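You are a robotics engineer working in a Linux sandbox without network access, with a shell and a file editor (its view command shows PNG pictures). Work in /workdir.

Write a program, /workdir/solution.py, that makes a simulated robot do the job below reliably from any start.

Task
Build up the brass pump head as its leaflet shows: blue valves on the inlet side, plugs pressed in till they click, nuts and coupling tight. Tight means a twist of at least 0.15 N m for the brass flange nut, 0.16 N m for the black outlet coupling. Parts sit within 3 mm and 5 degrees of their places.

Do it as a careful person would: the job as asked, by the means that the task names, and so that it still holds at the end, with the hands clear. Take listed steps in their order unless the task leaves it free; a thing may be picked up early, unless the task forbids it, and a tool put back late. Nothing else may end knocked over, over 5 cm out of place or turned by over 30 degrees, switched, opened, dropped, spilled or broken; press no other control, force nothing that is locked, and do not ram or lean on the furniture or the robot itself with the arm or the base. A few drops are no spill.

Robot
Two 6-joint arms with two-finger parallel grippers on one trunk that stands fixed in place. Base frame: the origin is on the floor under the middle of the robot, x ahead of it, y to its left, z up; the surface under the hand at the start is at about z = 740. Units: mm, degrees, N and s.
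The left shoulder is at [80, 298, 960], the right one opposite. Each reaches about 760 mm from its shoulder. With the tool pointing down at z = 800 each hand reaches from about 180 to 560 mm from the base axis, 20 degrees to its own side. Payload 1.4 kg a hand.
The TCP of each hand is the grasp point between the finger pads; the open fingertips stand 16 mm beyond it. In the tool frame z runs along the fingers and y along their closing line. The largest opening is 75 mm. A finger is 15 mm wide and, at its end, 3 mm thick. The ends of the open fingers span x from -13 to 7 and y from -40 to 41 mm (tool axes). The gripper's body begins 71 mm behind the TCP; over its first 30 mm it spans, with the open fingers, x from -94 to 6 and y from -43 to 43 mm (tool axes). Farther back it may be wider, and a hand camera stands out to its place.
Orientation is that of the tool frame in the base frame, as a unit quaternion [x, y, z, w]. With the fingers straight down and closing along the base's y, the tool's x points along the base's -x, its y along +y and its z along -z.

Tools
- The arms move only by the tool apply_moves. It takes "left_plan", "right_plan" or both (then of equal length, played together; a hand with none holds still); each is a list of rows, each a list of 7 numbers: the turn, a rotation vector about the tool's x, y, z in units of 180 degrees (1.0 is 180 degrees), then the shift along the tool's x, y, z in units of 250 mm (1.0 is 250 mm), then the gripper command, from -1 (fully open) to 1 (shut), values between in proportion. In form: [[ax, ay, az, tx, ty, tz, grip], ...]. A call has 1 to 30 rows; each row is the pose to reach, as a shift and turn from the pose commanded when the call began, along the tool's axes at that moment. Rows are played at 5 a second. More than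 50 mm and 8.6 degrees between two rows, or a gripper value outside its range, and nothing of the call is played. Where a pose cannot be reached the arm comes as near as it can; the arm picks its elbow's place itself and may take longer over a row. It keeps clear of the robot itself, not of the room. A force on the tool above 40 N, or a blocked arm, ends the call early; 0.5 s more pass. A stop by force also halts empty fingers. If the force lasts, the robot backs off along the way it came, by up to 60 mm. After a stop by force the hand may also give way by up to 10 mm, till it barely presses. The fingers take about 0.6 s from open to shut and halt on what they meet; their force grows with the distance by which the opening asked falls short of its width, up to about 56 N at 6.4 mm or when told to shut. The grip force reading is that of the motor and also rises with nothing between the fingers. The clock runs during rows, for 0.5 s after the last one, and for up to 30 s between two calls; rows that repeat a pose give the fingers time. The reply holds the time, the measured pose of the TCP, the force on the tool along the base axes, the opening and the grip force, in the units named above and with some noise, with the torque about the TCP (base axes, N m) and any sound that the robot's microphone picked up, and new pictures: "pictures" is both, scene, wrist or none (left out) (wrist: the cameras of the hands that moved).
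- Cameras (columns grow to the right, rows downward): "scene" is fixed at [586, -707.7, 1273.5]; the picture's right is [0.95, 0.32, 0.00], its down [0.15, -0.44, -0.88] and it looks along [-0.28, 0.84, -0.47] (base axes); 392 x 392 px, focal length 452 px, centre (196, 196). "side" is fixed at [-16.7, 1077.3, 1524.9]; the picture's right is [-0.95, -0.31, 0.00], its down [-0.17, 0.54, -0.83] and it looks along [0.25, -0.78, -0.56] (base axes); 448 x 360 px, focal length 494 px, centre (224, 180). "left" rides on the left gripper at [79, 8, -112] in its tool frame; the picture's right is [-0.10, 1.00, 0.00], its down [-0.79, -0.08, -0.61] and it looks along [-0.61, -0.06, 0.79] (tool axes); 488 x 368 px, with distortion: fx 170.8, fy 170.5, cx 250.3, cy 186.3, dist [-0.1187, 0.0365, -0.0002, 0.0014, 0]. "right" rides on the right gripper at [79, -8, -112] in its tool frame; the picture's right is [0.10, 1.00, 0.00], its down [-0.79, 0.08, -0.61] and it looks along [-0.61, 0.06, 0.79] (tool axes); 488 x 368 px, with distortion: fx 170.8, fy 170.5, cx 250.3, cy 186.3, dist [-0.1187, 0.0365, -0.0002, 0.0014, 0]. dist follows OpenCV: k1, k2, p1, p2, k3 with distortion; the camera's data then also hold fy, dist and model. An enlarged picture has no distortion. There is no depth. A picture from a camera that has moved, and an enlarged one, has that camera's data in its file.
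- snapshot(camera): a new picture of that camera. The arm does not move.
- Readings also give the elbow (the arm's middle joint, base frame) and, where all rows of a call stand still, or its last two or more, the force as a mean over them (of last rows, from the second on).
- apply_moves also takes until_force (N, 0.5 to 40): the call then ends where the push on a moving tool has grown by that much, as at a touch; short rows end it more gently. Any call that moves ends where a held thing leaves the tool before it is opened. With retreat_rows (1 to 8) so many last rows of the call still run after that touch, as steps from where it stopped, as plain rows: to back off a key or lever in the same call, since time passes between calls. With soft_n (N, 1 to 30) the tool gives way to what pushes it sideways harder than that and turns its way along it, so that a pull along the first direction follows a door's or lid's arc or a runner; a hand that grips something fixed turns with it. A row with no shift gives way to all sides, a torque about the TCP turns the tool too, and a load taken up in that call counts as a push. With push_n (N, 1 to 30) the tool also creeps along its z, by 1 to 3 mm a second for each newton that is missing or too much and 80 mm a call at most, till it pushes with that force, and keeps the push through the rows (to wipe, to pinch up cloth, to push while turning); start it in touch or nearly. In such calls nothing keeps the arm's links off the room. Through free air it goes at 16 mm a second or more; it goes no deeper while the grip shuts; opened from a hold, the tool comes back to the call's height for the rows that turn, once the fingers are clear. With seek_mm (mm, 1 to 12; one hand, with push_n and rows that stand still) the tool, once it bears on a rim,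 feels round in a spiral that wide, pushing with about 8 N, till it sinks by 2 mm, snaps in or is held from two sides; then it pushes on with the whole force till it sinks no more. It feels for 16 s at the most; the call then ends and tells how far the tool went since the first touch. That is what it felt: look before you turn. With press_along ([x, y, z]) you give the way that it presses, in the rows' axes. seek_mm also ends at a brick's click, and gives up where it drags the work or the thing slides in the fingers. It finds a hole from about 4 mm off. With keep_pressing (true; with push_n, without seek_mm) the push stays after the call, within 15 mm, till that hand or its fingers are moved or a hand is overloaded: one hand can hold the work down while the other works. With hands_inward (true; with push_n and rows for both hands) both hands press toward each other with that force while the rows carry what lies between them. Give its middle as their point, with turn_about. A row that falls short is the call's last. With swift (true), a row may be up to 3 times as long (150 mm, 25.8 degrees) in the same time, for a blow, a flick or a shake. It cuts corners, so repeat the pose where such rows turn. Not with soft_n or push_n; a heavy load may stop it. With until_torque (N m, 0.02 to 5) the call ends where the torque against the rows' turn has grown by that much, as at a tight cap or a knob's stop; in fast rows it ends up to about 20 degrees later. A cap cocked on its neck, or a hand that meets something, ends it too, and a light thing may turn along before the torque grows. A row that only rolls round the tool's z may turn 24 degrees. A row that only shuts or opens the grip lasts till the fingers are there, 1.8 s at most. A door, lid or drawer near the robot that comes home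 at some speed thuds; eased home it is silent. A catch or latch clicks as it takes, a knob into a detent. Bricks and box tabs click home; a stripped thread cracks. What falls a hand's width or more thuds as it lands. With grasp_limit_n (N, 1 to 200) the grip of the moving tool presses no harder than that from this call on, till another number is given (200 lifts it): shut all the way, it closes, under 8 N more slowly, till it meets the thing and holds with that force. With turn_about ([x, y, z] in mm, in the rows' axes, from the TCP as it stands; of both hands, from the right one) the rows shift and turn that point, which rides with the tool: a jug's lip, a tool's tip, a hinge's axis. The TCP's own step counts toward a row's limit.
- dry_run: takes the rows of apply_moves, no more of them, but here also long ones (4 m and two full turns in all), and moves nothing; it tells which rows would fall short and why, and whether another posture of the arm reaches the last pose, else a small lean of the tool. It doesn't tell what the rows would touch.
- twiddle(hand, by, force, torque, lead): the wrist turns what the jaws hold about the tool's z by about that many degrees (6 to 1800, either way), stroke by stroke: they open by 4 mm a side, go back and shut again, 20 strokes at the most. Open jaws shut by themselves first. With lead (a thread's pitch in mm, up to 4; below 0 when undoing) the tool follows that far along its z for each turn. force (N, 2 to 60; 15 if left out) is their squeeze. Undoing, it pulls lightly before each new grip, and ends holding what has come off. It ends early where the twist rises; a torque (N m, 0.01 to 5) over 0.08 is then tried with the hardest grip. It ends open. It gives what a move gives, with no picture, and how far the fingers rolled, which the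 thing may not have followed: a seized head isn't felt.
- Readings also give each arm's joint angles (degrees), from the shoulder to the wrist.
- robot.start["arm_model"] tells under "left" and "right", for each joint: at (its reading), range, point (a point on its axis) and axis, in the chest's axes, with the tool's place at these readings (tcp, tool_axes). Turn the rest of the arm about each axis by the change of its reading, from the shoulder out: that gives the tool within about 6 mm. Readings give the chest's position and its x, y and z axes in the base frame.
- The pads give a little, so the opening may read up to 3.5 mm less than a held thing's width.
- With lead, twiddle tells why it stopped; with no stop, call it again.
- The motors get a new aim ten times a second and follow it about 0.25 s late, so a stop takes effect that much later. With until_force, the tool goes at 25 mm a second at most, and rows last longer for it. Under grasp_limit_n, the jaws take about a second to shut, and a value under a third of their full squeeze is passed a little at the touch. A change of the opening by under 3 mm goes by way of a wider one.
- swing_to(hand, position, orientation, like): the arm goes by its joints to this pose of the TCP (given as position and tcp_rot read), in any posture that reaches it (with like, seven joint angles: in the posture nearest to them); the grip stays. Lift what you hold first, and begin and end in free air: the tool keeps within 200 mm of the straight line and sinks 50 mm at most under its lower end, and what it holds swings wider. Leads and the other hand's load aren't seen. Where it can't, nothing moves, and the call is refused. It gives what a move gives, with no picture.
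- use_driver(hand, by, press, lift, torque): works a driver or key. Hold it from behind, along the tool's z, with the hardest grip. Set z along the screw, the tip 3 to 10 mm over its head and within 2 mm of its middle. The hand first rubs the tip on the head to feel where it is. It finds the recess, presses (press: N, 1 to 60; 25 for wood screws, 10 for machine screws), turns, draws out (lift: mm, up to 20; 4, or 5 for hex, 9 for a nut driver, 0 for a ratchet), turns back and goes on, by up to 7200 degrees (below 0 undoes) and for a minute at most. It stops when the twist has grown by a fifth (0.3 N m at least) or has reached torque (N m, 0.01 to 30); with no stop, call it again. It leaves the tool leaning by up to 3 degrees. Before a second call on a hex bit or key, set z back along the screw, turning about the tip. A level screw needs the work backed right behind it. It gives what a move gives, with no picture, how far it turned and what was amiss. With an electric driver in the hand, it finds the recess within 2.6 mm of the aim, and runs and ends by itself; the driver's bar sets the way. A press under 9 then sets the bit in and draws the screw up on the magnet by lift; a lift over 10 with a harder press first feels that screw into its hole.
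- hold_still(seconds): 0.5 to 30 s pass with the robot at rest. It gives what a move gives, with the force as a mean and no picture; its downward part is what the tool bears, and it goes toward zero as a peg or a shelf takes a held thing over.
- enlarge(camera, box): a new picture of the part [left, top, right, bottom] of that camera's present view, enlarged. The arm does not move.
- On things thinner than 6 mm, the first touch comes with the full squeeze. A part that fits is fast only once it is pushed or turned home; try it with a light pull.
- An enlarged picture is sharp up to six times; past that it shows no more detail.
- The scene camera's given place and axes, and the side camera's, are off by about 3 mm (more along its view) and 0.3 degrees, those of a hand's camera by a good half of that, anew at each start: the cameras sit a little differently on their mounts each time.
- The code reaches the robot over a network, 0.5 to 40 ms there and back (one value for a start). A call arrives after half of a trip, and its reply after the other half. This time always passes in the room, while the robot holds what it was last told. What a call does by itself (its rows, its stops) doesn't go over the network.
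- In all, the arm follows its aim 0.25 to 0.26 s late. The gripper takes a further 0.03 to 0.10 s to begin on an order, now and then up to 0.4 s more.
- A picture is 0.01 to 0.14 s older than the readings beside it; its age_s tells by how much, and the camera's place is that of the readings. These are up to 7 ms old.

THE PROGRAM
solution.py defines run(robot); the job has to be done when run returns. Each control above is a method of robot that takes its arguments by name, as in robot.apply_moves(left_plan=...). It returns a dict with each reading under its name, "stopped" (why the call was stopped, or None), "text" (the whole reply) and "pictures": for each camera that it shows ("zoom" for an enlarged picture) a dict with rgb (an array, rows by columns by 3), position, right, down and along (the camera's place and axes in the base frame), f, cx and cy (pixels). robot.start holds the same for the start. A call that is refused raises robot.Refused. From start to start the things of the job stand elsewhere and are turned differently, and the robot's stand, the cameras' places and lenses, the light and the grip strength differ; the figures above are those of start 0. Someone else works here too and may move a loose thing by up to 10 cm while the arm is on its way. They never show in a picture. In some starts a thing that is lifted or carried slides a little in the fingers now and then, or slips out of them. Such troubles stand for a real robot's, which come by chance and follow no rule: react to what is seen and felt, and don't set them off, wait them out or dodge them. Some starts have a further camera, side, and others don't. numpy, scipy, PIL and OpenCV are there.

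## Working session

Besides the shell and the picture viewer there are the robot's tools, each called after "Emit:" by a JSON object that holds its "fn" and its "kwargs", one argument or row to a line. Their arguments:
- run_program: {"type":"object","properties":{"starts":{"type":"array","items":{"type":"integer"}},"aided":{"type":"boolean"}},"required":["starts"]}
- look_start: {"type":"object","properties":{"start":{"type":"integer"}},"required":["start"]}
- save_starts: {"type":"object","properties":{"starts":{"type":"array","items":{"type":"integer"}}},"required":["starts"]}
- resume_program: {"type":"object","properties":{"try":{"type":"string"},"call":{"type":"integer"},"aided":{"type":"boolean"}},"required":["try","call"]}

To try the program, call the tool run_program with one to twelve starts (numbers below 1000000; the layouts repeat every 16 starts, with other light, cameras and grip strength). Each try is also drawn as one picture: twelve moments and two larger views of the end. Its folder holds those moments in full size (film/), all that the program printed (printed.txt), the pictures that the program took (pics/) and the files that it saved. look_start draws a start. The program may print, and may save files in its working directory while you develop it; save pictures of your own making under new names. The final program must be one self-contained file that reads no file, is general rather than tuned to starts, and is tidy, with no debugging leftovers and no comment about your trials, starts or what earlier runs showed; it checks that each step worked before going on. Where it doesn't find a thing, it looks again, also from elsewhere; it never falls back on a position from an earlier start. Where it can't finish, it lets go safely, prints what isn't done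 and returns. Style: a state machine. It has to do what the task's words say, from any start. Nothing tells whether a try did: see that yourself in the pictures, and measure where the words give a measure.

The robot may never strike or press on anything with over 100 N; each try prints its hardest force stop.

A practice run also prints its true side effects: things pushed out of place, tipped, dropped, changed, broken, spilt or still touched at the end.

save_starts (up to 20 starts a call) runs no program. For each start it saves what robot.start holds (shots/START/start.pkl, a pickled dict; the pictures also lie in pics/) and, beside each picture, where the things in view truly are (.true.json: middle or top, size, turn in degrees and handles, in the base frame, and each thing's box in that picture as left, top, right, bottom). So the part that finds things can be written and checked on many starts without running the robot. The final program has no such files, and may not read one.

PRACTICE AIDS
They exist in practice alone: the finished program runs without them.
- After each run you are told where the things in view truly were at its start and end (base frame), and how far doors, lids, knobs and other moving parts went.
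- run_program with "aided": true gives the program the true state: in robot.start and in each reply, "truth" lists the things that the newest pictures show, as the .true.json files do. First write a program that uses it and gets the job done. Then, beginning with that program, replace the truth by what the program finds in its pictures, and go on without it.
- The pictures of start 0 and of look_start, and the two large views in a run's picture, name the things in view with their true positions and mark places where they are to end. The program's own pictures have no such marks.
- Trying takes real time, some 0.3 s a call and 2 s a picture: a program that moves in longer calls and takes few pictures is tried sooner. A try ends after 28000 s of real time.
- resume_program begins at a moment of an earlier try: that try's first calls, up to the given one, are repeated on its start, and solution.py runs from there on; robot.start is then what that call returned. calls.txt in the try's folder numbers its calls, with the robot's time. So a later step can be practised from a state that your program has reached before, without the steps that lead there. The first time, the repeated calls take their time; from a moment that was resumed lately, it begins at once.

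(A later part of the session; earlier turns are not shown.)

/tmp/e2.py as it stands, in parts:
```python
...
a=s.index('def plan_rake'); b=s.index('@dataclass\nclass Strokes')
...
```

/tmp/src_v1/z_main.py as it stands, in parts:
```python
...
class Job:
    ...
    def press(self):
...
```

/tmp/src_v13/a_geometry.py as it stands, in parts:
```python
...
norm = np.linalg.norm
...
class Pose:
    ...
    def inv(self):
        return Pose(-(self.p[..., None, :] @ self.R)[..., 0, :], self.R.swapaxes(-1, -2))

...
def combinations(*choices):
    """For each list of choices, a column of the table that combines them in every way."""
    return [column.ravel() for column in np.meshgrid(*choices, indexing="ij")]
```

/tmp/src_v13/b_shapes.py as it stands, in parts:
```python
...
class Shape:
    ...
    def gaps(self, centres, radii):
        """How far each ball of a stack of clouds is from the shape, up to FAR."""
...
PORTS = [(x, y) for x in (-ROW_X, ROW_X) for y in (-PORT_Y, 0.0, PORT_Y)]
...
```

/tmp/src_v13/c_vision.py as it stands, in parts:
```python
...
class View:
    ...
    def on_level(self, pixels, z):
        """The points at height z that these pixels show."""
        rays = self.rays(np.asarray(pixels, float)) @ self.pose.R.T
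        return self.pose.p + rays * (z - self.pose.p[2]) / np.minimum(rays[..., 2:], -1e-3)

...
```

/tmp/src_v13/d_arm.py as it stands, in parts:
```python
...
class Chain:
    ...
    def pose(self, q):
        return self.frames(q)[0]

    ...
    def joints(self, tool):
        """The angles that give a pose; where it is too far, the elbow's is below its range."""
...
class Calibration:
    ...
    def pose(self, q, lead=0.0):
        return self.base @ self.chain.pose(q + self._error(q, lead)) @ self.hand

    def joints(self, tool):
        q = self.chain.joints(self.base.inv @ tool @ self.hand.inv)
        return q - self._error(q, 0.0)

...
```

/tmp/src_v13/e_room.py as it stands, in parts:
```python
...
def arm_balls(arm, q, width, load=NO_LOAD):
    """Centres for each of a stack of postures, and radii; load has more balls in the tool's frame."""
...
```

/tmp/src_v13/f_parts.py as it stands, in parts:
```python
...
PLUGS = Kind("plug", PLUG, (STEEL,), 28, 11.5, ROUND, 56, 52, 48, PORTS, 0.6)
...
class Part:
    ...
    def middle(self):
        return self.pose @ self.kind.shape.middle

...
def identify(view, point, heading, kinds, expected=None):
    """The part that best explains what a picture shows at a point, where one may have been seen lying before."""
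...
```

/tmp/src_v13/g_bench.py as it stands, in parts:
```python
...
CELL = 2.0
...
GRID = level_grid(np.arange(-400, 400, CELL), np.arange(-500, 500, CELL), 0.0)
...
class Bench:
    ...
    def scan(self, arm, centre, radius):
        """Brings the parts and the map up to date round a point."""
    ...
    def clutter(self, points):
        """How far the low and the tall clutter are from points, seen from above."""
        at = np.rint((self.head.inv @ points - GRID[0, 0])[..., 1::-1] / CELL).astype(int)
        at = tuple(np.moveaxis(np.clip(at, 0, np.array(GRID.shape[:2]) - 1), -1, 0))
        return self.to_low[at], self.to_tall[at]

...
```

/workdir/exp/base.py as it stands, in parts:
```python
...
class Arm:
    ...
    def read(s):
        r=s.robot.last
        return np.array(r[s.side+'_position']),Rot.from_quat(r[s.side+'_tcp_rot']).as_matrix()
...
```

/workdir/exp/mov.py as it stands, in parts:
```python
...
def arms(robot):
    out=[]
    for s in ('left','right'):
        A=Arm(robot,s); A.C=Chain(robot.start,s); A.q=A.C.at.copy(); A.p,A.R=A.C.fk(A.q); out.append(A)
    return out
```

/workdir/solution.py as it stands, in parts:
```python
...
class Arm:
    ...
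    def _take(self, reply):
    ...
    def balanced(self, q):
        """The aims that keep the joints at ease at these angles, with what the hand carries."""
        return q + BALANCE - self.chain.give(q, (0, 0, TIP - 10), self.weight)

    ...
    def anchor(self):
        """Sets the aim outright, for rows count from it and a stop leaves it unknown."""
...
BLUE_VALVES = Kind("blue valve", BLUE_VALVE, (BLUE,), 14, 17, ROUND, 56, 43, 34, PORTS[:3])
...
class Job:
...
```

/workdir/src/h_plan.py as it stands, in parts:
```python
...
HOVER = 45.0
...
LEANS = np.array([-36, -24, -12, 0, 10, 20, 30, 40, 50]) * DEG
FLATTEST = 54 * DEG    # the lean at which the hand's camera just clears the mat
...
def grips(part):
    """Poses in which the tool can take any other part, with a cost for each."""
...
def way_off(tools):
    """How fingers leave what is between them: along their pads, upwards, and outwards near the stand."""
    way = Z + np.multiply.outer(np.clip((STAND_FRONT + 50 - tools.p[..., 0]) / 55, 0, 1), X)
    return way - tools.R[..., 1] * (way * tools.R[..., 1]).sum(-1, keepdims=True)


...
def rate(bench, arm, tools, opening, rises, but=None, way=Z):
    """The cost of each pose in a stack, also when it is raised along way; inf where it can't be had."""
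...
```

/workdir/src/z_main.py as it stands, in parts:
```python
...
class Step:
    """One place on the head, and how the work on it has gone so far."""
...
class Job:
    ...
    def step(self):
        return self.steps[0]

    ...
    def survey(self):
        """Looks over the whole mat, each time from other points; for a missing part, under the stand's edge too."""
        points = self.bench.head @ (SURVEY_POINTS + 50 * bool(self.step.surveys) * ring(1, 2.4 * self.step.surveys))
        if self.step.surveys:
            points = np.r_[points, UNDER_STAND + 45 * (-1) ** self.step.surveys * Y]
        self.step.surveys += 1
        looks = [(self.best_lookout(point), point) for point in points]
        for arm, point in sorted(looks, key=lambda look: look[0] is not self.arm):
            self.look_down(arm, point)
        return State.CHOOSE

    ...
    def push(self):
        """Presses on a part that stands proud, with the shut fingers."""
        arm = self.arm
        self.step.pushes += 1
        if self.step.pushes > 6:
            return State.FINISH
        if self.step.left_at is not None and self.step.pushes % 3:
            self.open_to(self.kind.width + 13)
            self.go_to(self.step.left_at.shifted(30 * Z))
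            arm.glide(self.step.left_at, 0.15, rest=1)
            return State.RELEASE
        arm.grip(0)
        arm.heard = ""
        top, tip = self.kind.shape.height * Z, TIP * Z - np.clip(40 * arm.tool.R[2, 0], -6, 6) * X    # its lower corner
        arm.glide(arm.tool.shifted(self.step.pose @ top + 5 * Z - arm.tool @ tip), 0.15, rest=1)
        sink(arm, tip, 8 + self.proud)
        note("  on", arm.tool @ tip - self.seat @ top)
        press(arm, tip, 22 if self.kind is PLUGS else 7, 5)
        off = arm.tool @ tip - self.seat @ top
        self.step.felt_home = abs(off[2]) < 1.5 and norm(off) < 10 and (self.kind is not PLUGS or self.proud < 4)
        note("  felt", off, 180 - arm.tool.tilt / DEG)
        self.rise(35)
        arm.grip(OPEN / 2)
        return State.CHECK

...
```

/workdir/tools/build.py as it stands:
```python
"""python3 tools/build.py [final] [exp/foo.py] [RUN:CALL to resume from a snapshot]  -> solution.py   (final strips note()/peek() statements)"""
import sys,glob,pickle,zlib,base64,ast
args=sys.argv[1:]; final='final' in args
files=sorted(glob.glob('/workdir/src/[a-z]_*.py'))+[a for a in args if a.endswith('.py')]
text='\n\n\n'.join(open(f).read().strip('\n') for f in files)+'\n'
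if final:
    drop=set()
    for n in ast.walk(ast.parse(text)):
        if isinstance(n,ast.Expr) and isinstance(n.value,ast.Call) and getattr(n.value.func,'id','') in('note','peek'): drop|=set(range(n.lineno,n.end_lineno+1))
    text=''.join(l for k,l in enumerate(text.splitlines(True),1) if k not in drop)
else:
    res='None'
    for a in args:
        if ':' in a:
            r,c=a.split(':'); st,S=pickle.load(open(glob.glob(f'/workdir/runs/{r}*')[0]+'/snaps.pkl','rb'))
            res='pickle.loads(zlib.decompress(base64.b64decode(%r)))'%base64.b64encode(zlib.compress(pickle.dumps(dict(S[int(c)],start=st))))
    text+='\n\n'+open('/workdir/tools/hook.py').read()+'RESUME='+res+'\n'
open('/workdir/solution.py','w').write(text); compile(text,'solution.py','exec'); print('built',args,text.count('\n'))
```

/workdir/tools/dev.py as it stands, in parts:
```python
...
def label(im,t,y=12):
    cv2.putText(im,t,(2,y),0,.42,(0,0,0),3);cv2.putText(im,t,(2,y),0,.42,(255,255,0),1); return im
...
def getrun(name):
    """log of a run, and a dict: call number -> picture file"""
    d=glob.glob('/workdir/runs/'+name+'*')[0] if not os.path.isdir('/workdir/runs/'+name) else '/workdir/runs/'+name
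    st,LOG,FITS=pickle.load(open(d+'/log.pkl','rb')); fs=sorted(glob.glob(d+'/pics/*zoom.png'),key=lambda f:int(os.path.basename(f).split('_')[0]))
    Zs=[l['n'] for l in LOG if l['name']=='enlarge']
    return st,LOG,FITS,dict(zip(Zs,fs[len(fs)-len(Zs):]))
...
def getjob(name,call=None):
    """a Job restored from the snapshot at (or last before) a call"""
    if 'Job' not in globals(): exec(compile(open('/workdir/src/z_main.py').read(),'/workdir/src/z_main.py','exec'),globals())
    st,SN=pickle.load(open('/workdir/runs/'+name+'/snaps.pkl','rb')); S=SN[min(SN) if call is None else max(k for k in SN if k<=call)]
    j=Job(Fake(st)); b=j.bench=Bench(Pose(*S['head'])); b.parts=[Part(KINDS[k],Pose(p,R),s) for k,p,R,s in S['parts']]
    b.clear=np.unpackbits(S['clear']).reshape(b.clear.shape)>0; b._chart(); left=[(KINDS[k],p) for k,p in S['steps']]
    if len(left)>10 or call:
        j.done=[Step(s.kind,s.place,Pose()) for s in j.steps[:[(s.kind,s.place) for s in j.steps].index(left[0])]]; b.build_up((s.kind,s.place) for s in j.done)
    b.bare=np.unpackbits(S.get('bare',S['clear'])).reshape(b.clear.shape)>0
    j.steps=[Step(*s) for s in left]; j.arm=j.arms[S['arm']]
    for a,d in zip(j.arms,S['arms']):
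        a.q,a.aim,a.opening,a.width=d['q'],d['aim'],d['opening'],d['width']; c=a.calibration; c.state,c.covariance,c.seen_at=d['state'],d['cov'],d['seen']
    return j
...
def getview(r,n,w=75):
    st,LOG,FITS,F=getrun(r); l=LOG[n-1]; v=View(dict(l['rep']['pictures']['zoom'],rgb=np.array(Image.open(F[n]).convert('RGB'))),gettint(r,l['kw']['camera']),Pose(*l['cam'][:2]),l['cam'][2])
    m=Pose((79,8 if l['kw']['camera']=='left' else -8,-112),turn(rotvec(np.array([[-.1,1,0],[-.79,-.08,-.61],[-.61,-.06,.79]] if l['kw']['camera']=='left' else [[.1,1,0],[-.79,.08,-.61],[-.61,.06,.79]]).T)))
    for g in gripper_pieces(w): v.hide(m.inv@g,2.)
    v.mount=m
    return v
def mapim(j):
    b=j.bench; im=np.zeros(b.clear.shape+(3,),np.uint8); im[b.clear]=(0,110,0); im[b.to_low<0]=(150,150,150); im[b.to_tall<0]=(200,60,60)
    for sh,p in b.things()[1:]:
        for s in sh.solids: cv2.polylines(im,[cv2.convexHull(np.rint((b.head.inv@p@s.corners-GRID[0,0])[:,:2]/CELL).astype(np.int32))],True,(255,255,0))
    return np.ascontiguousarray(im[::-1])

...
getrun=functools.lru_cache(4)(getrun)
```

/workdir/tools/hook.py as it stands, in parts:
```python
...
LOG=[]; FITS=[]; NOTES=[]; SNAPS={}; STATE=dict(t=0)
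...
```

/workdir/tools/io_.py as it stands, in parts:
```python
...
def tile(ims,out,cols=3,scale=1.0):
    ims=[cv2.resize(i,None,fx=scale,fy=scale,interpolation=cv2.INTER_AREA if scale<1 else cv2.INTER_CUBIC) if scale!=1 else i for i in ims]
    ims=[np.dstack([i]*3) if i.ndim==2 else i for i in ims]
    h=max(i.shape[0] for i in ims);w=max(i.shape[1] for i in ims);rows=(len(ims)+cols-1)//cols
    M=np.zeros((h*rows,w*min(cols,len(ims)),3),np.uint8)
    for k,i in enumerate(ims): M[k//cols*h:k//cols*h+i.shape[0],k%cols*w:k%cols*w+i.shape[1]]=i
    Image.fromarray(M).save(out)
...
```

```bash
cd /workdir; python3 - <<'E'
def sub(f,a,b):
    s=open(f).read(); assert s.count(a)==1,(f,a,s.count(a)); open(f,'w').write(s.replace(a,b))
sub('src/z_main.py','''        press(arm, tip, 22 if self.kind is PLUGS else 7, 5)
        off = arm.tool @ tip - self.seat @ top
        self.step.felt_home = abs(off[2]) < 1.5 and norm(off) < 10 and (self.kind is not PLUGS or self.proud < 4)
''','''        clicked = press(arm, tip, 22 if self.kind is PLUGS else 7, 9)
        off = arm.tool @ tip - self.seat @ top
        down = -4 < off[2] < 1.5 and norm(off) < 12
        self.step.felt_home = down and (self.kind is not PLUGS or clicked or self.proud < 6)
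''')
sub('src/z_main.py','''        if self.step.surveys:
            points''','''        if self.step.tries:
            points''')
E
cat runs/046_start220/printed.txt runs/046_start198/printed.txt; ./py tools/raw.py 046_start220 200 520 | awk '{print $1,$2,$4,$5,$6,$7,$8}' | tr '\n' ';' | cut -c1-4500
```

```text
GRASP: the fingers didn't close on the plug
GRASP: the fingers didn't close on the plug
GRASP: the fingers didn't close on the plug
GRASP: the fingers didn't close on the plug
GRASP: the fingers didn't close on the plug
The pump head is built up.
INSERT: the plug doesn't go in
INSERT: the plug doesn't go in
INSERT: the plug doesn't go in
The pump head is built up.
242 242     ;201 277.7s [578. 59.] w 121 233_zoom.png;203 280.9s [375. -16.] w 252 235_zoom.png;205 283.2s [377. -20.] w 241 238_zoom.png;216 301.2s [377. -16.] w 224 250_zoom.png;219 305.7s [411. 249.] w 322 253_zoom.png;220 305.9s [426. 242.] w 118 254_zoom.png;224 313.8s [449. 225.] w 107 258_zoom.png;226 317.2s [374. 56.] w 228 261_zoom.png;228 319.7s [373. 53.] w 233 263_zoom.png;239 336.4s [373. 52.] w 210 275_zoom.png;242 341.3s [285. 257.] w 306 278_zoom.png;243 341.5s [297. 254.] w 112 279_zoom.png;247 349.6s [325. 245.] w 109 283_zoom.png;249 352.8s [373. 96.] w 224 286_zoom.png;251 355.3s [374. 95.] w 232 288_zoom.png;262 371.2s [375. 95.] w 210 299_zoom.png;265 376.2s [208. 207.] w 325 303_zoom.png;266 376.4s [202. 108.] w 122 304_zoom.png;267 378.0s [217. 194.] w 119 305_zoom.png;271 387.2s [238. 169.] w 109 309_zoom.png;273 391.7s [447. 46.] w 226 311_zoom.png;275 394.4s [451. 51.] w 232 314_zoom.png;285 409.0s [448. 47.] w 212 324_zoom.png;288 413.7s [632. 286.] w 330 327_zoom.png;289 413.8s [613. 258.] w 154 328_zoom.png;290 415.2s [641. 281.] w 135 329_zoom.png;296 425.6s [493. 89.]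 w 341 336_zoom.png;297 425.9s [621. 266.] w 562 337_zoom.png;298 426.0s [651. 273.] w 190 338_zoom.png;301 431.7s [625. 272.] w 331 341_zoom.png;302 431.8s [641. 278.] w 134 342_zoom.png;308 441.9s [493. 91.] w 337 349_zoom.png;309 442.2s [621. 265.] w 562 350_zoom.png;310 442.3s [666. 269.] w 193 351_zoom.png;313 447.8s [647. 268.] w 335 354_zoom.png;314 447.9s [637. 245.] w 145 355_zoom.png;315 449.6s [651. 270.] w 138 356_zoom.png;321 459.8s [633. 254.] w 563 362_zoom.png;322 459.9s [658. 262.] w 191 363_zoom.png;325 465.0s [649. 263.] w 331 367_zoom.png;326 465.1s [650. 268.] w 134 368_zoom.png;332 475.0s [630. 257.] w 564 374_zoom.png;333 475.2s [662. 258.] w 190 375_zoom.png;336 480.5s [660. 261.] w 344 378_zoom.png;337 480.6s [631. 244.] w 164 379_zoom.png;338 482.5s [655. 268.] w 150 380_zoom.png;344 492.6s [633. 257.] w 563 387_zoom.png;345 492.7s [658. 264.] w 191 388_zoom.png;348 498.0s [656. 266.] w 343 391_zoom.png;349 498.1s [632. 244.] w 155 392_zoom.png;350 499.8s [649. 267.] w 149 393_zoom.png;354 507.7s [928. 84.] w 206 397_zoom.png;356 511.3s [501. 20.] w 352 399_zoom.png;358 514.4s [536. -2.] w 372 402_zoom.png;369 531.2s [509. 15.] w 316 413_zoom.png;372 537.0s [166. 281.] w 343 416_zoom.png;373 537.2s [171. 280.] w 156 417_zoom.png;378 546.7s [189. 282.] w 100 423_zoom.png;380 551.1s [436. 117.] w 205 425_zoom.png;382 553.6s [437. 116.] w 213 427_zoom.png;397 578.0s [448. 129.] w 209 443_zoom.png;399 583.1s [377. 90.] w 466 445_zoom.png;400 583.6s [273. 38.] w 608 446_zoom.png;401 583.7s [266. 56.] w 418 447_zoom.png;407 595.0s [268. 81.] w 369 453_zoom.png;409 597.3s [373. 85.] w 506 455_zoom.png;411 599.6s [373. 91.] w 461 457_zoom.png;421 618.5s [372. 88.] w 375 468_zoom.png;423 628.5s [386. -49.] w 465 470_zoom.png;424 628.7s [170. 41.] w 585 471_zoom.png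;425 628.9s [224. -3.] w 186 472_zoom.png;426 629.7s [271. -0.] w 191 473_zoom.png;427 630.7s [228. 105.] w 202 474_zoom.png;428 631.7s [175. 50.] w 407 475_zoom.png;431 646.7s [165. -9.] w 475 479_zoom.png;438 674.8s [392. 75.] w 347 486_zoom.png;439 675.2s [235. 151.] w 578 487_zoom.png;440 675.3s [237. 104.] w 170 489_zoom.png;441 676.4s [213. 200.] w 394 490_zoom.png;443 678.8s [400. 66.] w 317 492_zoom.png;444 679.2s [219. 199.] w 584 493_zoom.png;445 679.4s [236. 102.] w 178 494_zoom.png;446 680.5s [202. 208.] w 403 495_zoom.png;452 694.5s [230. 173.] w 357 501_zoom.png;454 700.2s [430. 86.] w 507 503_zoom.png;456 702.5s [430. 91.] w 462 505_zoom.png;465 719.5s [428. 90.] w 375 515_zoom.png;468 723.9s [489. 38.] w 320 518_zoom.png;469 724.1s [507. 19.] w 123 519_zoom.png;473 730.8s [538. -30.] w 105 523_zoom.png;475 733.8s [421. -61.] w 284 525_zoom.png;477 736.1s [431. -68.] w 294 527_zoom.png;483 744.4s [417. -56.] w 253 533_zoom.png;486 749.3s [425. 2.] w 238 536_zoom.png;519 828.5s [425. 47.] w 249 571_zoom.png;
```

```bash
cd /workdir; ./py tools/raw.py 046_start220 288,290,298,302,310,315,322,326,333,338,345,350 0 r1 4 300; sed -n 288,296p runs/046_start220/calls.txt; for d in runs/*; do s=${d##*start}; s=${s%%_*}; if [ $((s%16)) = 12 ] && [ -f $d/printed.txt ]; then echo $d $(grep -c "close on the plug" $d/printed.txt) $([ -f $d/snaps.pkl ] && echo snaps); fi; done 2>/dev/null | tail -12
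```

```text
242 242
288 413.7 s enlarge
289 413.8 s enlarge
290 415.2 s enlarge
291 419.7 s apply_moves
292 420.4 s apply_moves
293 421.7 s apply_moves
294 423.3 s apply_moves
295 425.6 s apply_moves
296 425.6 s enlarge
runs/036_start172 0 snaps
runs/036_start92 0 snaps
runs/037_start108 0 snaps
runs/037_start172 0 snaps
runs/037_start92 0 snaps
runs/038_start124 0 snaps
runs/038_start92 0 snaps
runs/039_start124 0 snaps
runs/039_start92 0 snaps
runs/040_start188 2
runs/040_start204 0
runs/046_start220 5
```

View /workdir/view/r1.png

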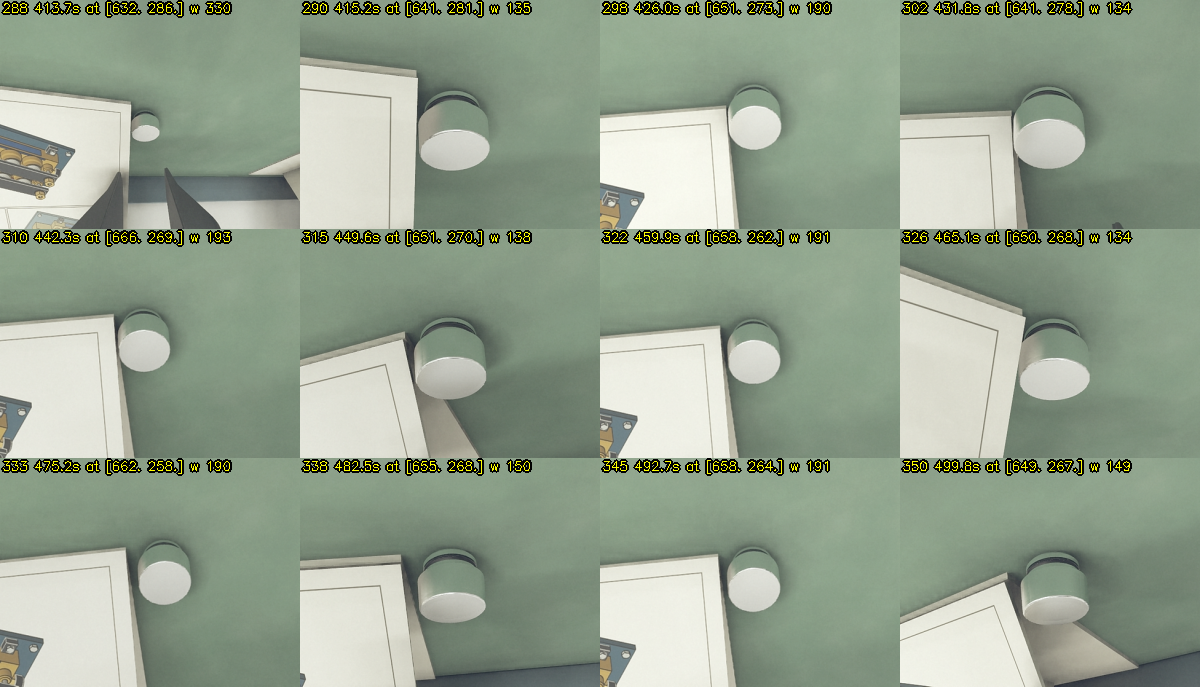

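```bash
cd /workdir; cat > /tmp/t6.py <<'E'
from dev import *
ims=[]
for r in ('039_start124','039_start92','037_start108','037_start172'):
    j=getjob(r); b=j.bench
    P=[p for p in b.parts if p.kind is PLUGS and norm(p.middle[:2]-[620,260])<70]
    if not P: print(r,'none'); continue
    p=P[0]; print(r,p.middle,b.clutter(p.middle)); j.steps=[Step(PLUGS,PORTS[4])]; a=j.arms[0]
    tools,own=grips(p); c=own+rate(b,a,tools,41,(0,15,HOVER),p,way_off(tools))
    cen,rad=arm_balls(a,a.calibration.joints(tools),41); cl=b.gaps(cen,rad,p)[1].min(1)
    h,l=combinations(np.arange(24)*15,np.degrees(np.r_[LEANS,FLATTEST]))
    print('   ',[(int(h[k]),int(l[k]),round(float(c[k]),1),round(float(cl[k]),1)) for k in np.argsort(c)[:14] if np.isfinite(c[k])])
    im=mapim(j); at=np.rint((b.head.inv@p.middle-GRID[0,0])[:2]/CELL).astype(int); y=im.shape[0]-1-at[1]
    ims.append(cv2.resize(im[max(y-45,0):y+45,at[0]-45:at[0]+45],None,fx=3,fy=3,interpolation=0))
tile(ims,'view/r1.png',4)
E
./py /tmp/t6.py
```

```text
039_start124 [631.82 280.64 749.77] (np.float32(69.968994), np.float32(69.968994))
    [(0, 40, 2.7, 25.0), (0, 29, 2.7, 25.0), (15, 40, 2.7, 25.0), (345, 40, 2.7, 25.0), (345, 29, 2.7, 25.0), (15, 29, 2.8, 25.0), (0, 50, 2.8, 25.0), (330, 40, 2.8, 25.0), (30, 40, 2.8, 25.0), (15, 50, 2.9, 25.0), (330, 29, 2.9, 25.0), (30, 29, 3.0, 25.0), (345, 50, 3.0, 25.0), (30, 50, 3.0, 25.0)]
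039_start92 [627.95 281.07 749.77] (np.float32(69.968994), np.float32(69.968994))
    [(0, 40, 2.7, 25.0), (15, 40, 2.7, 25.0), (345, 40, 2.7, 25.0), (0, 29, 2.7, 25.0), (345, 29, 2.8, 25.0), (15, 29, 2.8, 25.0), (0, 50, 2.8, 25.0), (30, 40, 2.8, 25.0), (330, 40, 2.9, 25.0), (15, 50, 2.9, 25.0), (330, 29, 3.0, 25.0), (345, 50, 3.0, 25.0), (30, 50, 3.0, 25.0), (30, 29, 3.0, 25.0)]
037_start108 [629.77 285.61 749.77] (np.float32(70.0), np.float32(70.0))
    [(0, 40, 2.7, 25.0), (15, 40, 2.7, 25.0), (345, 40, 2.7, 25.0), (0, 29, 2.8, 25.0), (0, 50, 2.8, 25.0), (15, 29, 2.8, 25.0), (345, 29, 2.8, 25.0), (30, 40, 2.8, 25.0), (15, 50, 2.9, 25.0), (330, 40, 2.9, 25.0), (345, 50, 3.0, 25.0), (30, 50, 3.0, 25.0), (30, 29, 3.1, 25.0), (330, 29, 3.1, 25.0)]
037_start172 [636.39 283.54 749.78] (np.float32(69.968994), np.float32(69.968994))
    [(0, 40, 2.7, 25.0), (345, 40, 2.7, 25.0), (15, 40, 2.7, 25.0), (0, 29, 2.7, 25.0), (345, 29, 2.8, 25.0), (0, 50, 2.8, 25.0), (15, 29, 2.8, 25.0), (330, 40, 2.9, 25.0), (15, 50, 2.9, 25.0), (30, 40, 2.9, 25.0), (345, 50, 3.0, 25.0), (330, 29, 3.0, 25.0), (30, 50, 3.0, 25.0), (30, 29, 3.1, 25.0)]
```

View /workdir/view/r1.png

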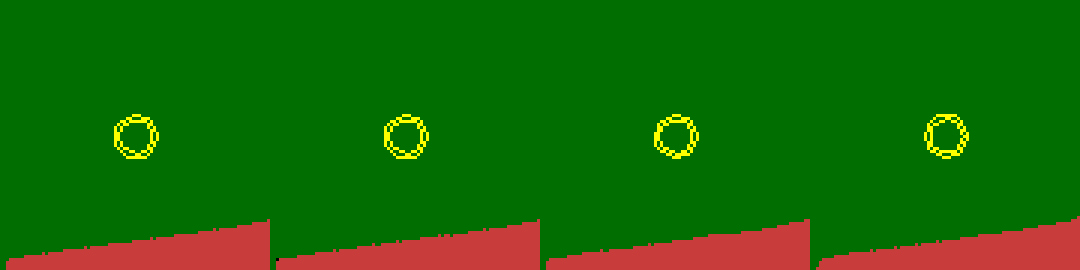

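```bash
cd /workdir; cat > exp/x19.py <<'E'
CAP=520
_i=Job.__init__
def _in(j,r): _i(j,r); j.steps=j.steps[:3]+j.steps[6:7]
Job.__init__=_in
E
python3 tools/build.py exp/x19.py && ./py -c "
import runpy; runpy.run_path('/workdir/solution.py'); print('loads')"
```

```text
built ['exp/x19.py'] 2402
loads
```

Emit:
{"fn": "run_program", "kwargs": {
  "starts": [210]
}}

```text
start 210: the program ran to its end; ended at 248 s after 157 calls; force stops 0; side effects: none; picture: runs/051_start210/film.png
truly, at the start (base frame, mm): blue check valve middle [466.0, 219.0, 755.0], turned 26.0 degrees; blue check valve middle [235.0, 285.0, 755.0], turned 135.0 degrees; blue check valve middle [378.0, 236.0, 755.0], turned -166.0 degrees; black valve cover middle [220.0, -32.0, 756.0], turned -90.0 degrees; red check valve middle [544.0, 24.0, 755.0], turned 118.0 degrees; red check valve middle [211.0, 171.0, 755.0], turned -149.0 degrees; red check valve middle [514.0, -23.0, 755.0], turned 34.0 degrees; black valve cover middle [280.0, -32.0, 756.0], turned -90.0 degrees; large jetter middle [373.0, -221.0, 753.0], turned -180.0 degrees; valve plug middle [447.0, 271.0, 750.0], turned -100.0 degrees; valve plug middle [519.0, -92.0, 750.0], turned -155.0 degrees; valve plug middle [177.0, 37.0, 750.0], turned 2.0 degrees; brass flange nut middle [314.0, -221.0, 747.0], turned -67.0 degrees; brass flange nut middle [259.0, -162.0, 747.0], turned 101.0 degrees; valve plug middle [440.0, 140.0, 750.0], turned 112.0 degrees; valve plug middle [219.0, 100.0, 750.0], turned -44.0 degrees
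truly, at the end (base frame, mm): blue check valve middle [378.0, -61.0, 789.0], turned -35.0 degrees; blue check valve middle [378.0, 25.0, 789.0], turned 62.0 degrees; blue check valve middle [378.0, -18.0, 789.0], turned 164.0 degrees; black valve cover middle [220.0, -32.0, 756.0], turned -90.0 degrees; red check valve middle [544.0, 24.0, 755.0], turned 118.0 degrees; red check valve middle [211.0, 171.0, 755.0], turned -149.0 degrees; red check valve middle [514.0, -23.0, 755.0], turned 34.0 degrees; black valve cover middle [280.0, -32.0, 756.0], turned -90.0 degrees; large jetter middle [373.0, -221.0, 753.0], turned -180.0 degrees; valve plug middle [447.0, 271.0, 750.0], turned -100.0 degrees; valve plug middle [519.0, -92.0, 750.0], turned -155.0 degrees; valve plug middle [177.0, 37.0, 750.0], turned 2.0 degrees; brass flange nut middle [314.0, -221.0, 747.0], turned -67.0 degrees; brass flange nut middle [259.0, -162.0, 747.0], turned 101.0 degrees; valve plug middle [440.0, 140.0, 750.0], turned 112.0 degrees; valve plug middle [378.0, -60.0, 798.0], turned 30.0 degrees
The pump head is built up.
calls 157 sim 248 real 343 cpu 77
```

```bash
cd /workdir; d=$(ls -d runs/* | tail -1); echo $d; grep -v "trim\|  down\|width" $d/notes.txt | cut -c1-150 | tail -75
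```

```text
runs/051_start210
[0 0s] FIND_HEAD
[7 11s] SURVEY
[11 16s]   identify cover 0.62 [214.9 -29.2 754.9] tilt 0 heading 0
[12 16s]   identify cover 0.70 [276.1 -27.6 751.2] tilt 5 heading 1
[37 44s]   identify blue valve 0.50 [319.9 408.5 749.7] tilt 77 heading 103
[47 62s]   identify plug 0.64 [172.4 41.3 749.8] tilt 0 heading 0
[62 88s]   parts [3, 3, 6, 2, 4, 1, 1] [400.09 -13.2 740.]
[62 88s] CHOOSE blue valve (-27.0, -43.0)
[62 88s]   plan left 5.32 [-12. 35. 109. 15. 1. 4.] lean 20
[62 88s] APPROACH
[68 100s]   identify blue valve 0.85 [461.7 222.5 754.6] tilt 0 heading 0
[68 100s]   plan left 4.85 [-12. 35. 109. 15. 1. 4.] lean 20
[68 100s] GRASP
[72 107s]   held 0.67 [-0.3 -0.8 -0.2 -0.3 -0.2 -0.]
[72 107s]     slid 0.67 [-0.5 -0.7 -0. -0.2 -0.4 -0.] 0.67
[72 107s] CARRY
[74 110s]   held 0.66 [-0.1 0.1 -0. 0. 0.1 0.]
[74 110s]     slid 0.65 [-1.7 0.6 -0.3 2.3 7.2 0.1] 0.65
[74 110s]   sight 0.74 506 [-1.41 -1.18 -0.5]
[76 113s]   held 0.67 [0.1 -0. 0. 0.1 -0.2 -0.]
[76 113s]     slid 0.68 [0.2 -0. -0.2 0.4 0. -0.] 0.68
[79 119s]   peck 0 [-0.06 0.35 -8.39] [0.14 -0.65] -0.00 -8.39
[80 121s]   in -4.47
[85 125s]   seated 0.77 48 [0.15 0.04 -0.18]
[85 125s] CHOOSE blue valve (-27.0, 0.0)
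[85 125s]   plan left 4.94 [-12. 27. 122. 20. 0. 4.] lean 10
[85 125s] APPROACH
[89 130s]   identify blue valve 0.86 [373.5 241.2 754.6] tilt 0 heading 0
[89 130s]   plan left 4.55 [-12. 27. 122. 20. 0. 4.] lean 10
[89 130s] GRASP
[93 138s]   held 0.69 [0. -0.3 0. 0.7 -0.4 -0.]
[93 138s]     slid 0.70 [-0.1 -0.2 0.2 0.9 -0.6 0.] 0.70
[93 138s] CARRY
[95 142s]   held 0.69 [-0.2 0. -0.1 0.4 0.4 -0.]
[95 142s]     slid 0.69 [0. -0. -0.6 0.6 0.8 -0.] 0.69
[97 145s]   held 0.72 [0.3 -0.1 -0.1 0.3 -0.4 0.]
[103 156s]   peck 0 [0.32 0.3 -8.79] [0.11 -0.2] -0.00 -8.79
[104 157s]   in -0.96
[107 160s]   seated 0.77 47 [-0.16 0.11 0.2]
[107 160s] CHOOSE blue valve (-27.0, 43.0)
[107 160s]   plan left 5.23 [1. 10. 149. 20. -1. -28.] lean 0
[107 160s] APPROACH
[112 166s]   identify blue valve 0.85 [229.4 289.1 754.6] tilt 0 heading 0
[112 166s]   plan left 4.73 [1. 10. 149. 20. -0. -28.] lean 0
[112 166s] GRASP
[116 178s]   held 0.66 [0.6 -0.4 -0. 0.2 -0.1 0.]
[116 178s]     slid 0.66 [0.9 -0.3 -0.8 0.4 0.2 0.] 0.66
[116 178s] CARRY
[118 183s]   held 0.72 [0.1 -0. -0.3 0.3 0.2 0.]
[120 185s]   held 0.73 [0.3 0.2 -0.3 0.5 -0.2 0.]
[122 189s]   peck 0 [-0.59 0.27 -9.08] [0.05 -0.49] -0.00 -9.08
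[123 191s]   in -3.23
[126 194s]   seated 0.74 48 [-0.36 0.11 0.82]
[126 194s] CHOOSE plug (-27.0, -43.0)
[126 194s]   plan right 5.29 [63. 48. 85. 45. -1. 80.] lean 0
[126 194s] APPROACH
[132 205s]   identify plug 0.80 [214.8 103.4 749.8] tilt 0 heading 0
[132 205s]   plan right 4.76 [63. 48. 85. 45. -1. 80.] lean 0
[132 205s] GRASP
[137 214s]   held 0.48 [-0.3 0.8 -0.2 -0.2 -0.3 -0.]
[137 214s]     slid 0.48 [-0.5 0.8 0.3 -0.3 -0.2 -0.] 0.48
[137 214s] CARRY
[139 218s]   held 0.56 [-0.2 0.1 0. 0.3 0.1 0.]
[139 218s]     slid 0.56 [-0.4 0.2 0.3 0.4 0.1 0.] 0.56
[141 220s]   held 0.57 [-0.1 0.1 0.2 0.2 0.2 -0.]
[141 220s]     slid 0.57 [-0.4 0.1 0.6 0.3 0.4 -0.] 0.57
[147 233s]   peck 0 [-0.1 -0.72 -6.07] [-0.01 0.54] 0.00 -6.07
[148 234s]   press 4 47.90 
[149 235s]   press 7 47.39 
[150 236s]    >> apply_moves heard: snap
[150 236s]   press 10 46.06 snap
[154 240s]   seated 0.71 125 [-0.03 -0.07 0.96]
[154 240s] CHOOSE
[154 240s] FINISH
```

```bash
cd /workdir; ./py tools/raw.py 046_start210 60 150 | awk '{print $1,$2,$4,$5,$6,$7,$8}' | tr '\n' ';' | sed 's/[0-9]*_zoom.png//g'; cat > exp/x20.py <<'E'
CAP=520
_c0=Job.choose
def _ck(j):
    if not hasattr(j,'begun'):
        j.begun=1; rep=j.robot.hold_still(seconds=0.5); j.steps=j.steps[:1]; j.done=j.done[:2]
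        j.bench.parts=[p for p in j.bench.parts if p.kind is not BLUE_VALVES]
        for a in j.arms:
            a._take(rep); a.opening=min(a.width,75); a.aim=a.balanced(a.q); a.anchor()
    return _c0(j)
Job.choose=_ck
E
python3 tools/build.py exp/x20.py 051_start210:107 && ./py -c "
import runpy; runpy.run_path('/workdir/solution.py'); print('loads')"
```

```text
144 144     ;60 72.4s [ 403. -321.] w 180;65 82.3s [451. 220.] w 321 ;66 82.5s [473. 214.] w 125 ;70 89.7s [528. 198.] w 129 ;72 93.1s [ 381. -113.] w 249;74 95.5s [ 385. -110.] w 239;81 105.5s [ 380. -103.] w 211;84 110.4s [366. 240.] w 314 ;85 110.6s [384. 234.] w 117 ;89 117.6s [422. 219.] w 116 ;91 121.3s [396. -46.] w 240 ;93 124.0s [398. -51.] w 232 ;102 137.4s [394. -44.] w 205 ;105 143.5s [225. 283.] w 314 ;106 143.7s [193. 372.] w 129 ;107 145.4s [236. 287.] w 115 ;110 150.0s [402. -57.] w 435 ;111 150.4s [231. 283.] w 572 ;112 150.5s [282. 390.] w 179 ;113 152.9s [244. 414.] w 187 ;114 154.4s [329. 435.] w 192 ;116 158.1s [400. -15.] w 381 ;117 158.5s [260. 68.] w 573 ;118 158.7s [188. 7.] w 177 ;120 162.4s [409. -34.] w 432 ;121 162.7s [529. 75.] w 565 ;123 164.9s [417. 24.] w 425 ;124 165.2s [525. 243.] w 565 ;125 165.4s [588. 274.] w 182 ;126 166.8s [466. 383.] w 200 ;128 170.8s [396. -47.] w 382 ;129 171.2s [258. 245.] w 567 ;130 171.4s [188. 349.] w 140 ;131 173.7s [370. 411.] w 198 ;132 174.8s [284. 390.] w 190 ;133 176.9s [244. 408.] w 202 ;134 178.4s [327. 414.] w 197 ;138 187.9s [398. -60.] w 407 ;139 188.2s [ 263. -100.] w 574;140 188.3s [192. 27.] w 185 ;142 192.1s [422. -12.] w 469 ;143 192.5s [ 526. -109.] w 564;145 194.6s [439. -68.] w 403 ;146 194.9s [ 526. -274.] w 564;147 195.1s [ 438. -380.] w 146;148 196.8s [ 431. -313.] w 134;150 200.9s [414. -27.] w 382 ;built ['exp/x20.py',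 '051_start210:107'] 2408
loads
```

Emit:
{"fn": "resume_program", "kwargs": {
  "try": "046_start210",
  "call": 109
}}

```text
start 210: the program ran to its end; ended at 290 s after 82 calls; force stops 0; side effects: none; picture: runs/052_start210/film.png
truly, at the start (base frame, mm): blue check valve middle [466.0, 219.0, 755.0], turned 26.0 degrees; blue check valve middle [235.0, 285.0, 755.0], turned 135.0 degrees; blue check valve middle [378.0, 236.0, 755.0], turned -166.0 degrees; black valve cover middle [220.0, -32.0, 756.0], turned -90.0 degrees; red check valve middle [544.0, 24.0, 755.0], turned 118.0 degrees; red check valve middle [211.0, 171.0, 755.0], turned -149.0 degrees; red check valve middle [514.0, -23.0, 755.0], turned 34.0 degrees; black valve cover middle [280.0, -32.0, 756.0], turned -90.0 degrees; large jetter middle [373.0, -221.0, 753.0], turned -180.0 degrees; valve plug middle [447.0, 271.0, 750.0], turned -100.0 degrees; valve plug middle [519.0, -92.0, 750.0], turned -155.0 degrees; valve plug middle [177.0, 37.0, 750.0], turned 2.0 degrees; brass flange nut middle [314.0, -221.0, 747.0], turned -67.0 degrees; brass flange nut middle [259.0, -162.0, 747.0], turned 101.0 degrees; valve plug middle [440.0, 140.0, 750.0], turned 112.0 degrees; valve plug middle [219.0, 100.0, 750.0], turned -44.0 degrees
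truly, at the end (base frame, mm): blue check valve middle [378.0, -60.0, 789.0], turned -33.0 degrees; blue check valve middle [378.0, 25.0, 789.0], turned -17.0 degrees; blue check valve middle [378.0, -17.0, 789.0], turned 164.0 degrees; black valve cover middle [220.0, -32.0, 756.0], turned -90.0 degrees; red check valve middle [544.0, 24.0, 755.0], turned 118.0 degrees; red check valve middle [211.0, 171.0, 755.0], turned -149.0 degrees; red check valve middle [514.0, -23.0, 755.0], turned 34.0 degrees; black valve cover middle [280.0, -32.0, 756.0], turned -90.0 degrees; large jetter middle [373.0, -221.0, 753.0], turned -180.0 degrees; valve plug middle [447.0, 271.0, 750.0], turned -100.0 degrees; valve plug middle [519.0, -92.0, 750.0], turned -155.0 degrees; valve plug middle [177.0, 37.0, 750.0], turned 2.0 degrees; brass flange nut middle [314.0, -221.0, 747.0], turned -67.0 degrees; brass flange nut middle [259.0, -162.0, 747.0], turned 101.0 degrees; valve plug middle [440.0, 140.0, 750.0], turned 112.0 degrees; valve plug middle [219.0, 100.0, 750.0], turned -44.0 degrees
No loose blue valve was seen.
The pump head is built up.
calls 82 sim 290 real 199 cpu 42
```

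```bash
cd /workdir; d=$(ls -d runs/* | tail -1); echo $d; grep -v "trim\|slid" $d/notes.txt | cut -c1-170 | tail -50
```

```text
runs/052_start210
[0 0s] CHOOSE blue valve (-27.0, 43.0)
[3 153s] SURVEY
[17 167s]   identify blue valve 0.57 [156.9 355.9 754.6] tilt 0 heading 0
[28 190s]   identify red valve 0.51 [276.1 386.6 751.] tilt 90 heading -87
[30 190s]   identify blue valve 0.51 [317.7 407.9 749.4] tilt 72 heading 91
[55 234s]   parts [1, 3, 6, 2, 4, 1, 1] [400.09 -13.2 740.]
[55 234s] CHOOSE blue valve (-27.0, 43.0)
[55 234s]   plan left 6.52 [12. 37. 132. 46. -8. 11.] lean 36
[55 234s] APPROACH
[61 246s]   identify plug 0.49 [239. 411.6 752.4] tilt 82 heading -172
[62 246s]   identify blue valve 0.74 [156.4 356.6 754.6] tilt 0 heading 0
[62 246s]   plan left 6.51 [12. 37. 132. 46. -8. 11.] lean 36
[62 246s] GRASP
[64 256s]   down [4.38 0.72 -0.59]
[65 257s]   width 12.30
[67 259s]   held 0.55 [1.1 -0.7 -0. -0.7 -3.6 0.]
[67 259s] CARRY
[69 265s]   held 0.66 [0. 0.1 -0.1 0.5 -0.3 0.]
[69 265s]   sight 0.71 361 [-1.67 0.88 -0.73]
[71 268s]   held 0.65 [0. 0.1 -0. 0.1 -0.1 -0.]
[74 274s]   peck 0 [0.06 0.99 -8.36] [-0.27 -0.41] 0.00 -8.36
[75 275s]   in -0.40
[79 281s]   seated 0.75 50 [0.21 -0.09 1.01]
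[79 281s] CHOOSE
[79 281s] FINISH
```

```bash
cd /workdir; cat > /tmp/t7.py <<'E'
from dev import *
r='052_start210'; st,LOG,FITS,F=getrun(r); j=getjob('051_start210',107); b=j.bench; ims=[]
b.parts=[p for p in b.parts if p.kind is not BLUE_VALVES]
for n in F:
    if not 16<=n<55: continue
    v=getview(r,n); c=v.on_level(v.size/2,745); w=v.size[0]/v.f*norm(c-v.pose.p)
    if c[0]<215 and w>350:
        got=[]; b.close_view=lambda *a:v; b.inspect=lambda arm,p,h,k:got.append((p.round(),[x.name for x in k],round(identify(v,p,h,k).score,2)))
        b.scan(None,np.r_[168,c[1],740],190); print(n,c.round(),v.pose.p.round(),got)
        im=(255*(v.rgb/255)**.7).astype(np.uint8); im[v.hidden>0]//=2; k=330/max(im.shape[:2]); ims.append(label(cv2.resize(im,None,fx=k,fy=k,interpolation=3),str(n)))
m=mapim(getjob(r,55)); ims.append(cv2.resize(m,None,fx=.62,fy=.62,interpolation=3))
tile(ims,'view/r1.png',3)
E
./py /tmp/t7.py
```

```text
23 [ 179. -284.  745.] [ 279.  -36. 1004.] [(array([ 143., -357.,  751.]), ['plug', 'coupling'], np.float64(0.39))]
26 [177. 378. 745.] [ 283.  314. 1057.] [(array([157., 352., 751.]), ['blue valve', 'plug', 'coupling'], np.float64(0.71)), (array([195., 366., 751.]), ['plug', 'coupling'], np.float64(0.24)), (array([279., 389., 751.]), ['red valve', 'plug', 'coupling'], np.float64(0.6)), (array([237., 412., 751.]), ['plug', 'coupling'], np.float64(0.55)), (array([318., 413., 751.]), ['blue valve', 'plug', 'coupling'], np.float64(0.57))]
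50 [ 173. -152.  745.] [ 287. -258. 1043.] []
52 [176.  45. 745.] [ 281.   19. 1056.] [(array([150.,  26., 751.]), ['plug', 'coupling'], np.float64(0.42))]
54 [184. 208. 745.] [ 305.   37. 1023.] [(array([155., 358., 751.]), ['blue valve', 'plug', 'coupling'], np.float64(0.66))]
```

View /workdir/view/r1.png

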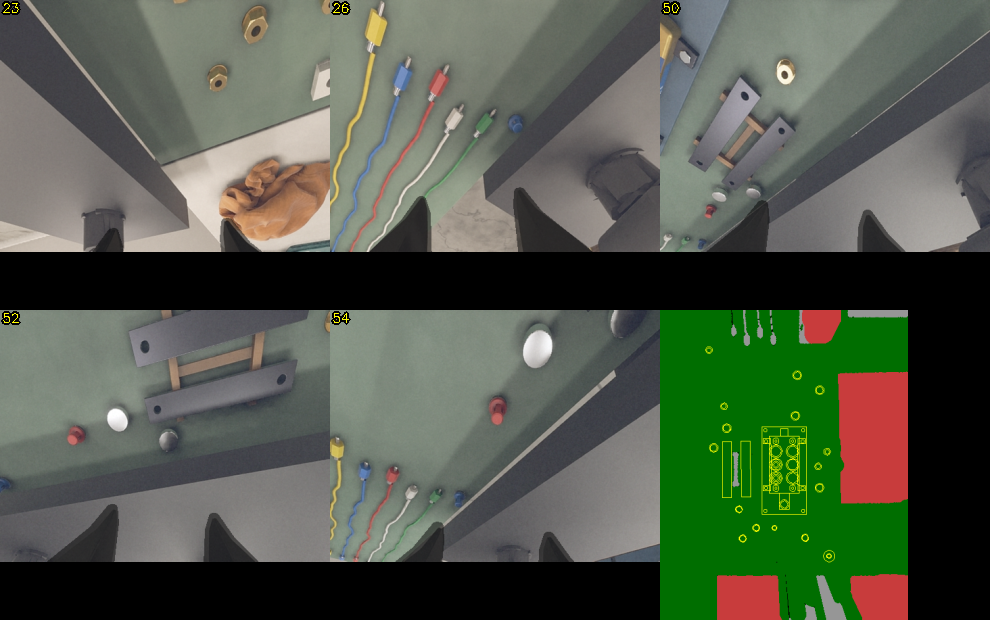

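```bash
cd /workdir; python3 tools/build.py final && python3 /tmp/tidy.py; diff /tmp/final_v13.py solution.py; ./py -c "
import runpy; runpy.run_path('/workdir/solution.py'); print('loads')"; rm -rf /tmp/src_v14; cp -r src /tmp/src_v14; cp solution.py /tmp/final_v14.py; ls runs | sed 's/.*start//; s/_.*//' | sort -n | uniq | tail -22 | tr '\n' ' '
```

```text
built ['final'] 2277
unused ['_', 'run']
edges {'eye'}
long []
[]
1551c1551
<     heading, lean, out = combinations(np.arange(-90, 91, 15) * DEG, np.arange(-10, 51, 10) * DEG, (0, 40, 80))
---
>     heading, lean, out = combinations(np.arange(-90, 91, 15) * DEG, np.arange(-10, 51, 10) * DEG, range(0, 161, 40))
1555,1557c1555,1557
<     behind = point - 35 * X
<     cost = (rate(bench, arm, tools, OPEN, (0,)) / 4 + abs(lean) + 0.2 * abs(heading) + out / 100
<             + 2 * np.isfinite(STAND.cast(behind, unit(tools @ arm.mount.p - behind))[0]))
---
>     eyes, behind = tools @ arm.mount, point - 35 * X
>     unseen = np.isfinite(STAND.cast(behind, unit(eyes.p - behind))[0]) | (unit(eyes.inv @ behind)[:, 2] < 0.66)
>     cost = rate(bench, arm, tools, OPEN, (0,)) / 4 + abs(lean) + 0.2 * abs(heading) + out / 100 + 4 * unseen
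1629,1630c1629,1631
< def press(arm, point, most):
<     """Presses down ever harder with a point of the tool, up to a force; tells whether something clicked."""
---
> def press(arm, point, most, depth=FAR):
>     """Presses down ever harder with a point of the tool, up to a force or a depth; tells whether something clicked."""
>     lowest = (arm.tool @ point)[2] - depth
1632c1633
<         if not arm.clicked:
---
>         if not arm.clicked and (arm.tool @ point)[2] > lowest:
1684a1686
> UNDER_STAND = np.array([(STAND_FRONT + 5, y, MAT_Z) for y in range(-360, 361, 180)])
1776c1778
<         """Whether the part on its place is right down; a screwed one has to be tight at the end of its thread."""
---
>         """Whether the part on its place is right down: a plug with a click, a screwed one tight at its thread's end."""
1779c1781
<             return self.proud < 1.8 or step.felt_home
---
>             return step.felt_home or (self.proud < 1.8 and (kind is not PLUGS or self.arm.clicked))
1896a1899,1900
>         if fit.support < 0.45:
>             return kind is PLUGS and step.pushes < 3 and self.see_cocked(view)
1898c1902
<         if fit.support > 0.45 and (abs(higher) > 3 or not kind.pitch):    # else counted turns are more exact
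---
>         if abs(higher) > 3 or not kind.pitch:    # else counted turns are more exact
1900c1904,1917
<         return fit.support > 0.45
---
>         return True
> 
>     def see_cocked(self, view):
>         """Tells whether the plug lies cocked in its port; it then counts as proud by its highest edge."""
>         pivot = Pose((11, 0, PLUGS.rim - PLUGS.seat))
>         heading, tilt = np.radians(combinations(range(0, 360, 45), (15, 35)))
>         guesses = view.pose.inv @ self.seat.shifted(2 * Z) @ spin(Z, heading) @ pivot @ spin(Y, tilt) @ pivot.inv
>         fit = max((fit_shape(view, PLUG, guess, spread(2, [8, 8, 0.1])) for guess in guesses), key=lambda f: f.support)
>         plug = self.seat.inv @ view.pose @ fit.pose
>         proud = (plug @ PLUG.corners)[:, 2].max() - PLUG.height
>         cocked = fit.support > 0.5 and plug.tilt > 8 * DEG and proud > 4
>         if cocked:
>             self.step.pose, self.step.felt_home = self.seat.shifted(proud * Z), False
>         return cocked
1929c1946
<         """Looks over the whole mat, each time from other points."""
---
>         """Looks over the whole mat, each time from other points; for a missing part, under the stand's edge too."""
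1930a1948,1949
>         if self.step.tries:
>             points = np.r_[points, UNDER_STAND + 45 * (-1) ** self.step.surveys * Y]
2122c2141
<             step.pose, self.last_seen = None, self.seat.p
---
>             step.pose, step.felt_home, self.last_seen = None, False, self.seat.p
2142,2145c2161,2167
<         arm.glide(arm.tool.shifted(self.step.pose.p + (self.kind.shape.height + 5) * Z - arm.tool @ (TIP * Z)), 0.15)
<         sink(arm, TIP * Z, 8 + self.proud)
<         press(arm, TIP * Z, 22 if self.kind is PLUGS else 7)
<         self.step.felt_home = (arm.tool @ (TIP * Z))[2] < self.seat.p[2] + self.kind.shape.height + 1.5
---
>         top, tip = self.kind.shape.height * Z, TIP * Z - np.clip(40 * arm.tool.R[2, 0], -6, 6) * X    # its lower corner
>         arm.glide(arm.tool.shifted(self.step.pose @ top + 5 * Z - arm.tool @ tip), 0.15, rest=1)
>         sink(arm, tip, 8 + self.proud)
>         clicked = press(arm, tip, 22 if self.kind is PLUGS else 7, 9)
>         off = arm.tool @ tip - self.seat @ top
>         down = -4 < off[2] < 1.5 and norm(off) < 12
>         self.step.felt_home = down and (self.kind is not PLUGS or clicked or self.proud < 6)
loads
200 201 202 203 204 205 206 207 208 209 210 215 216 217 218 219 220 221 222 223 225 232 
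```

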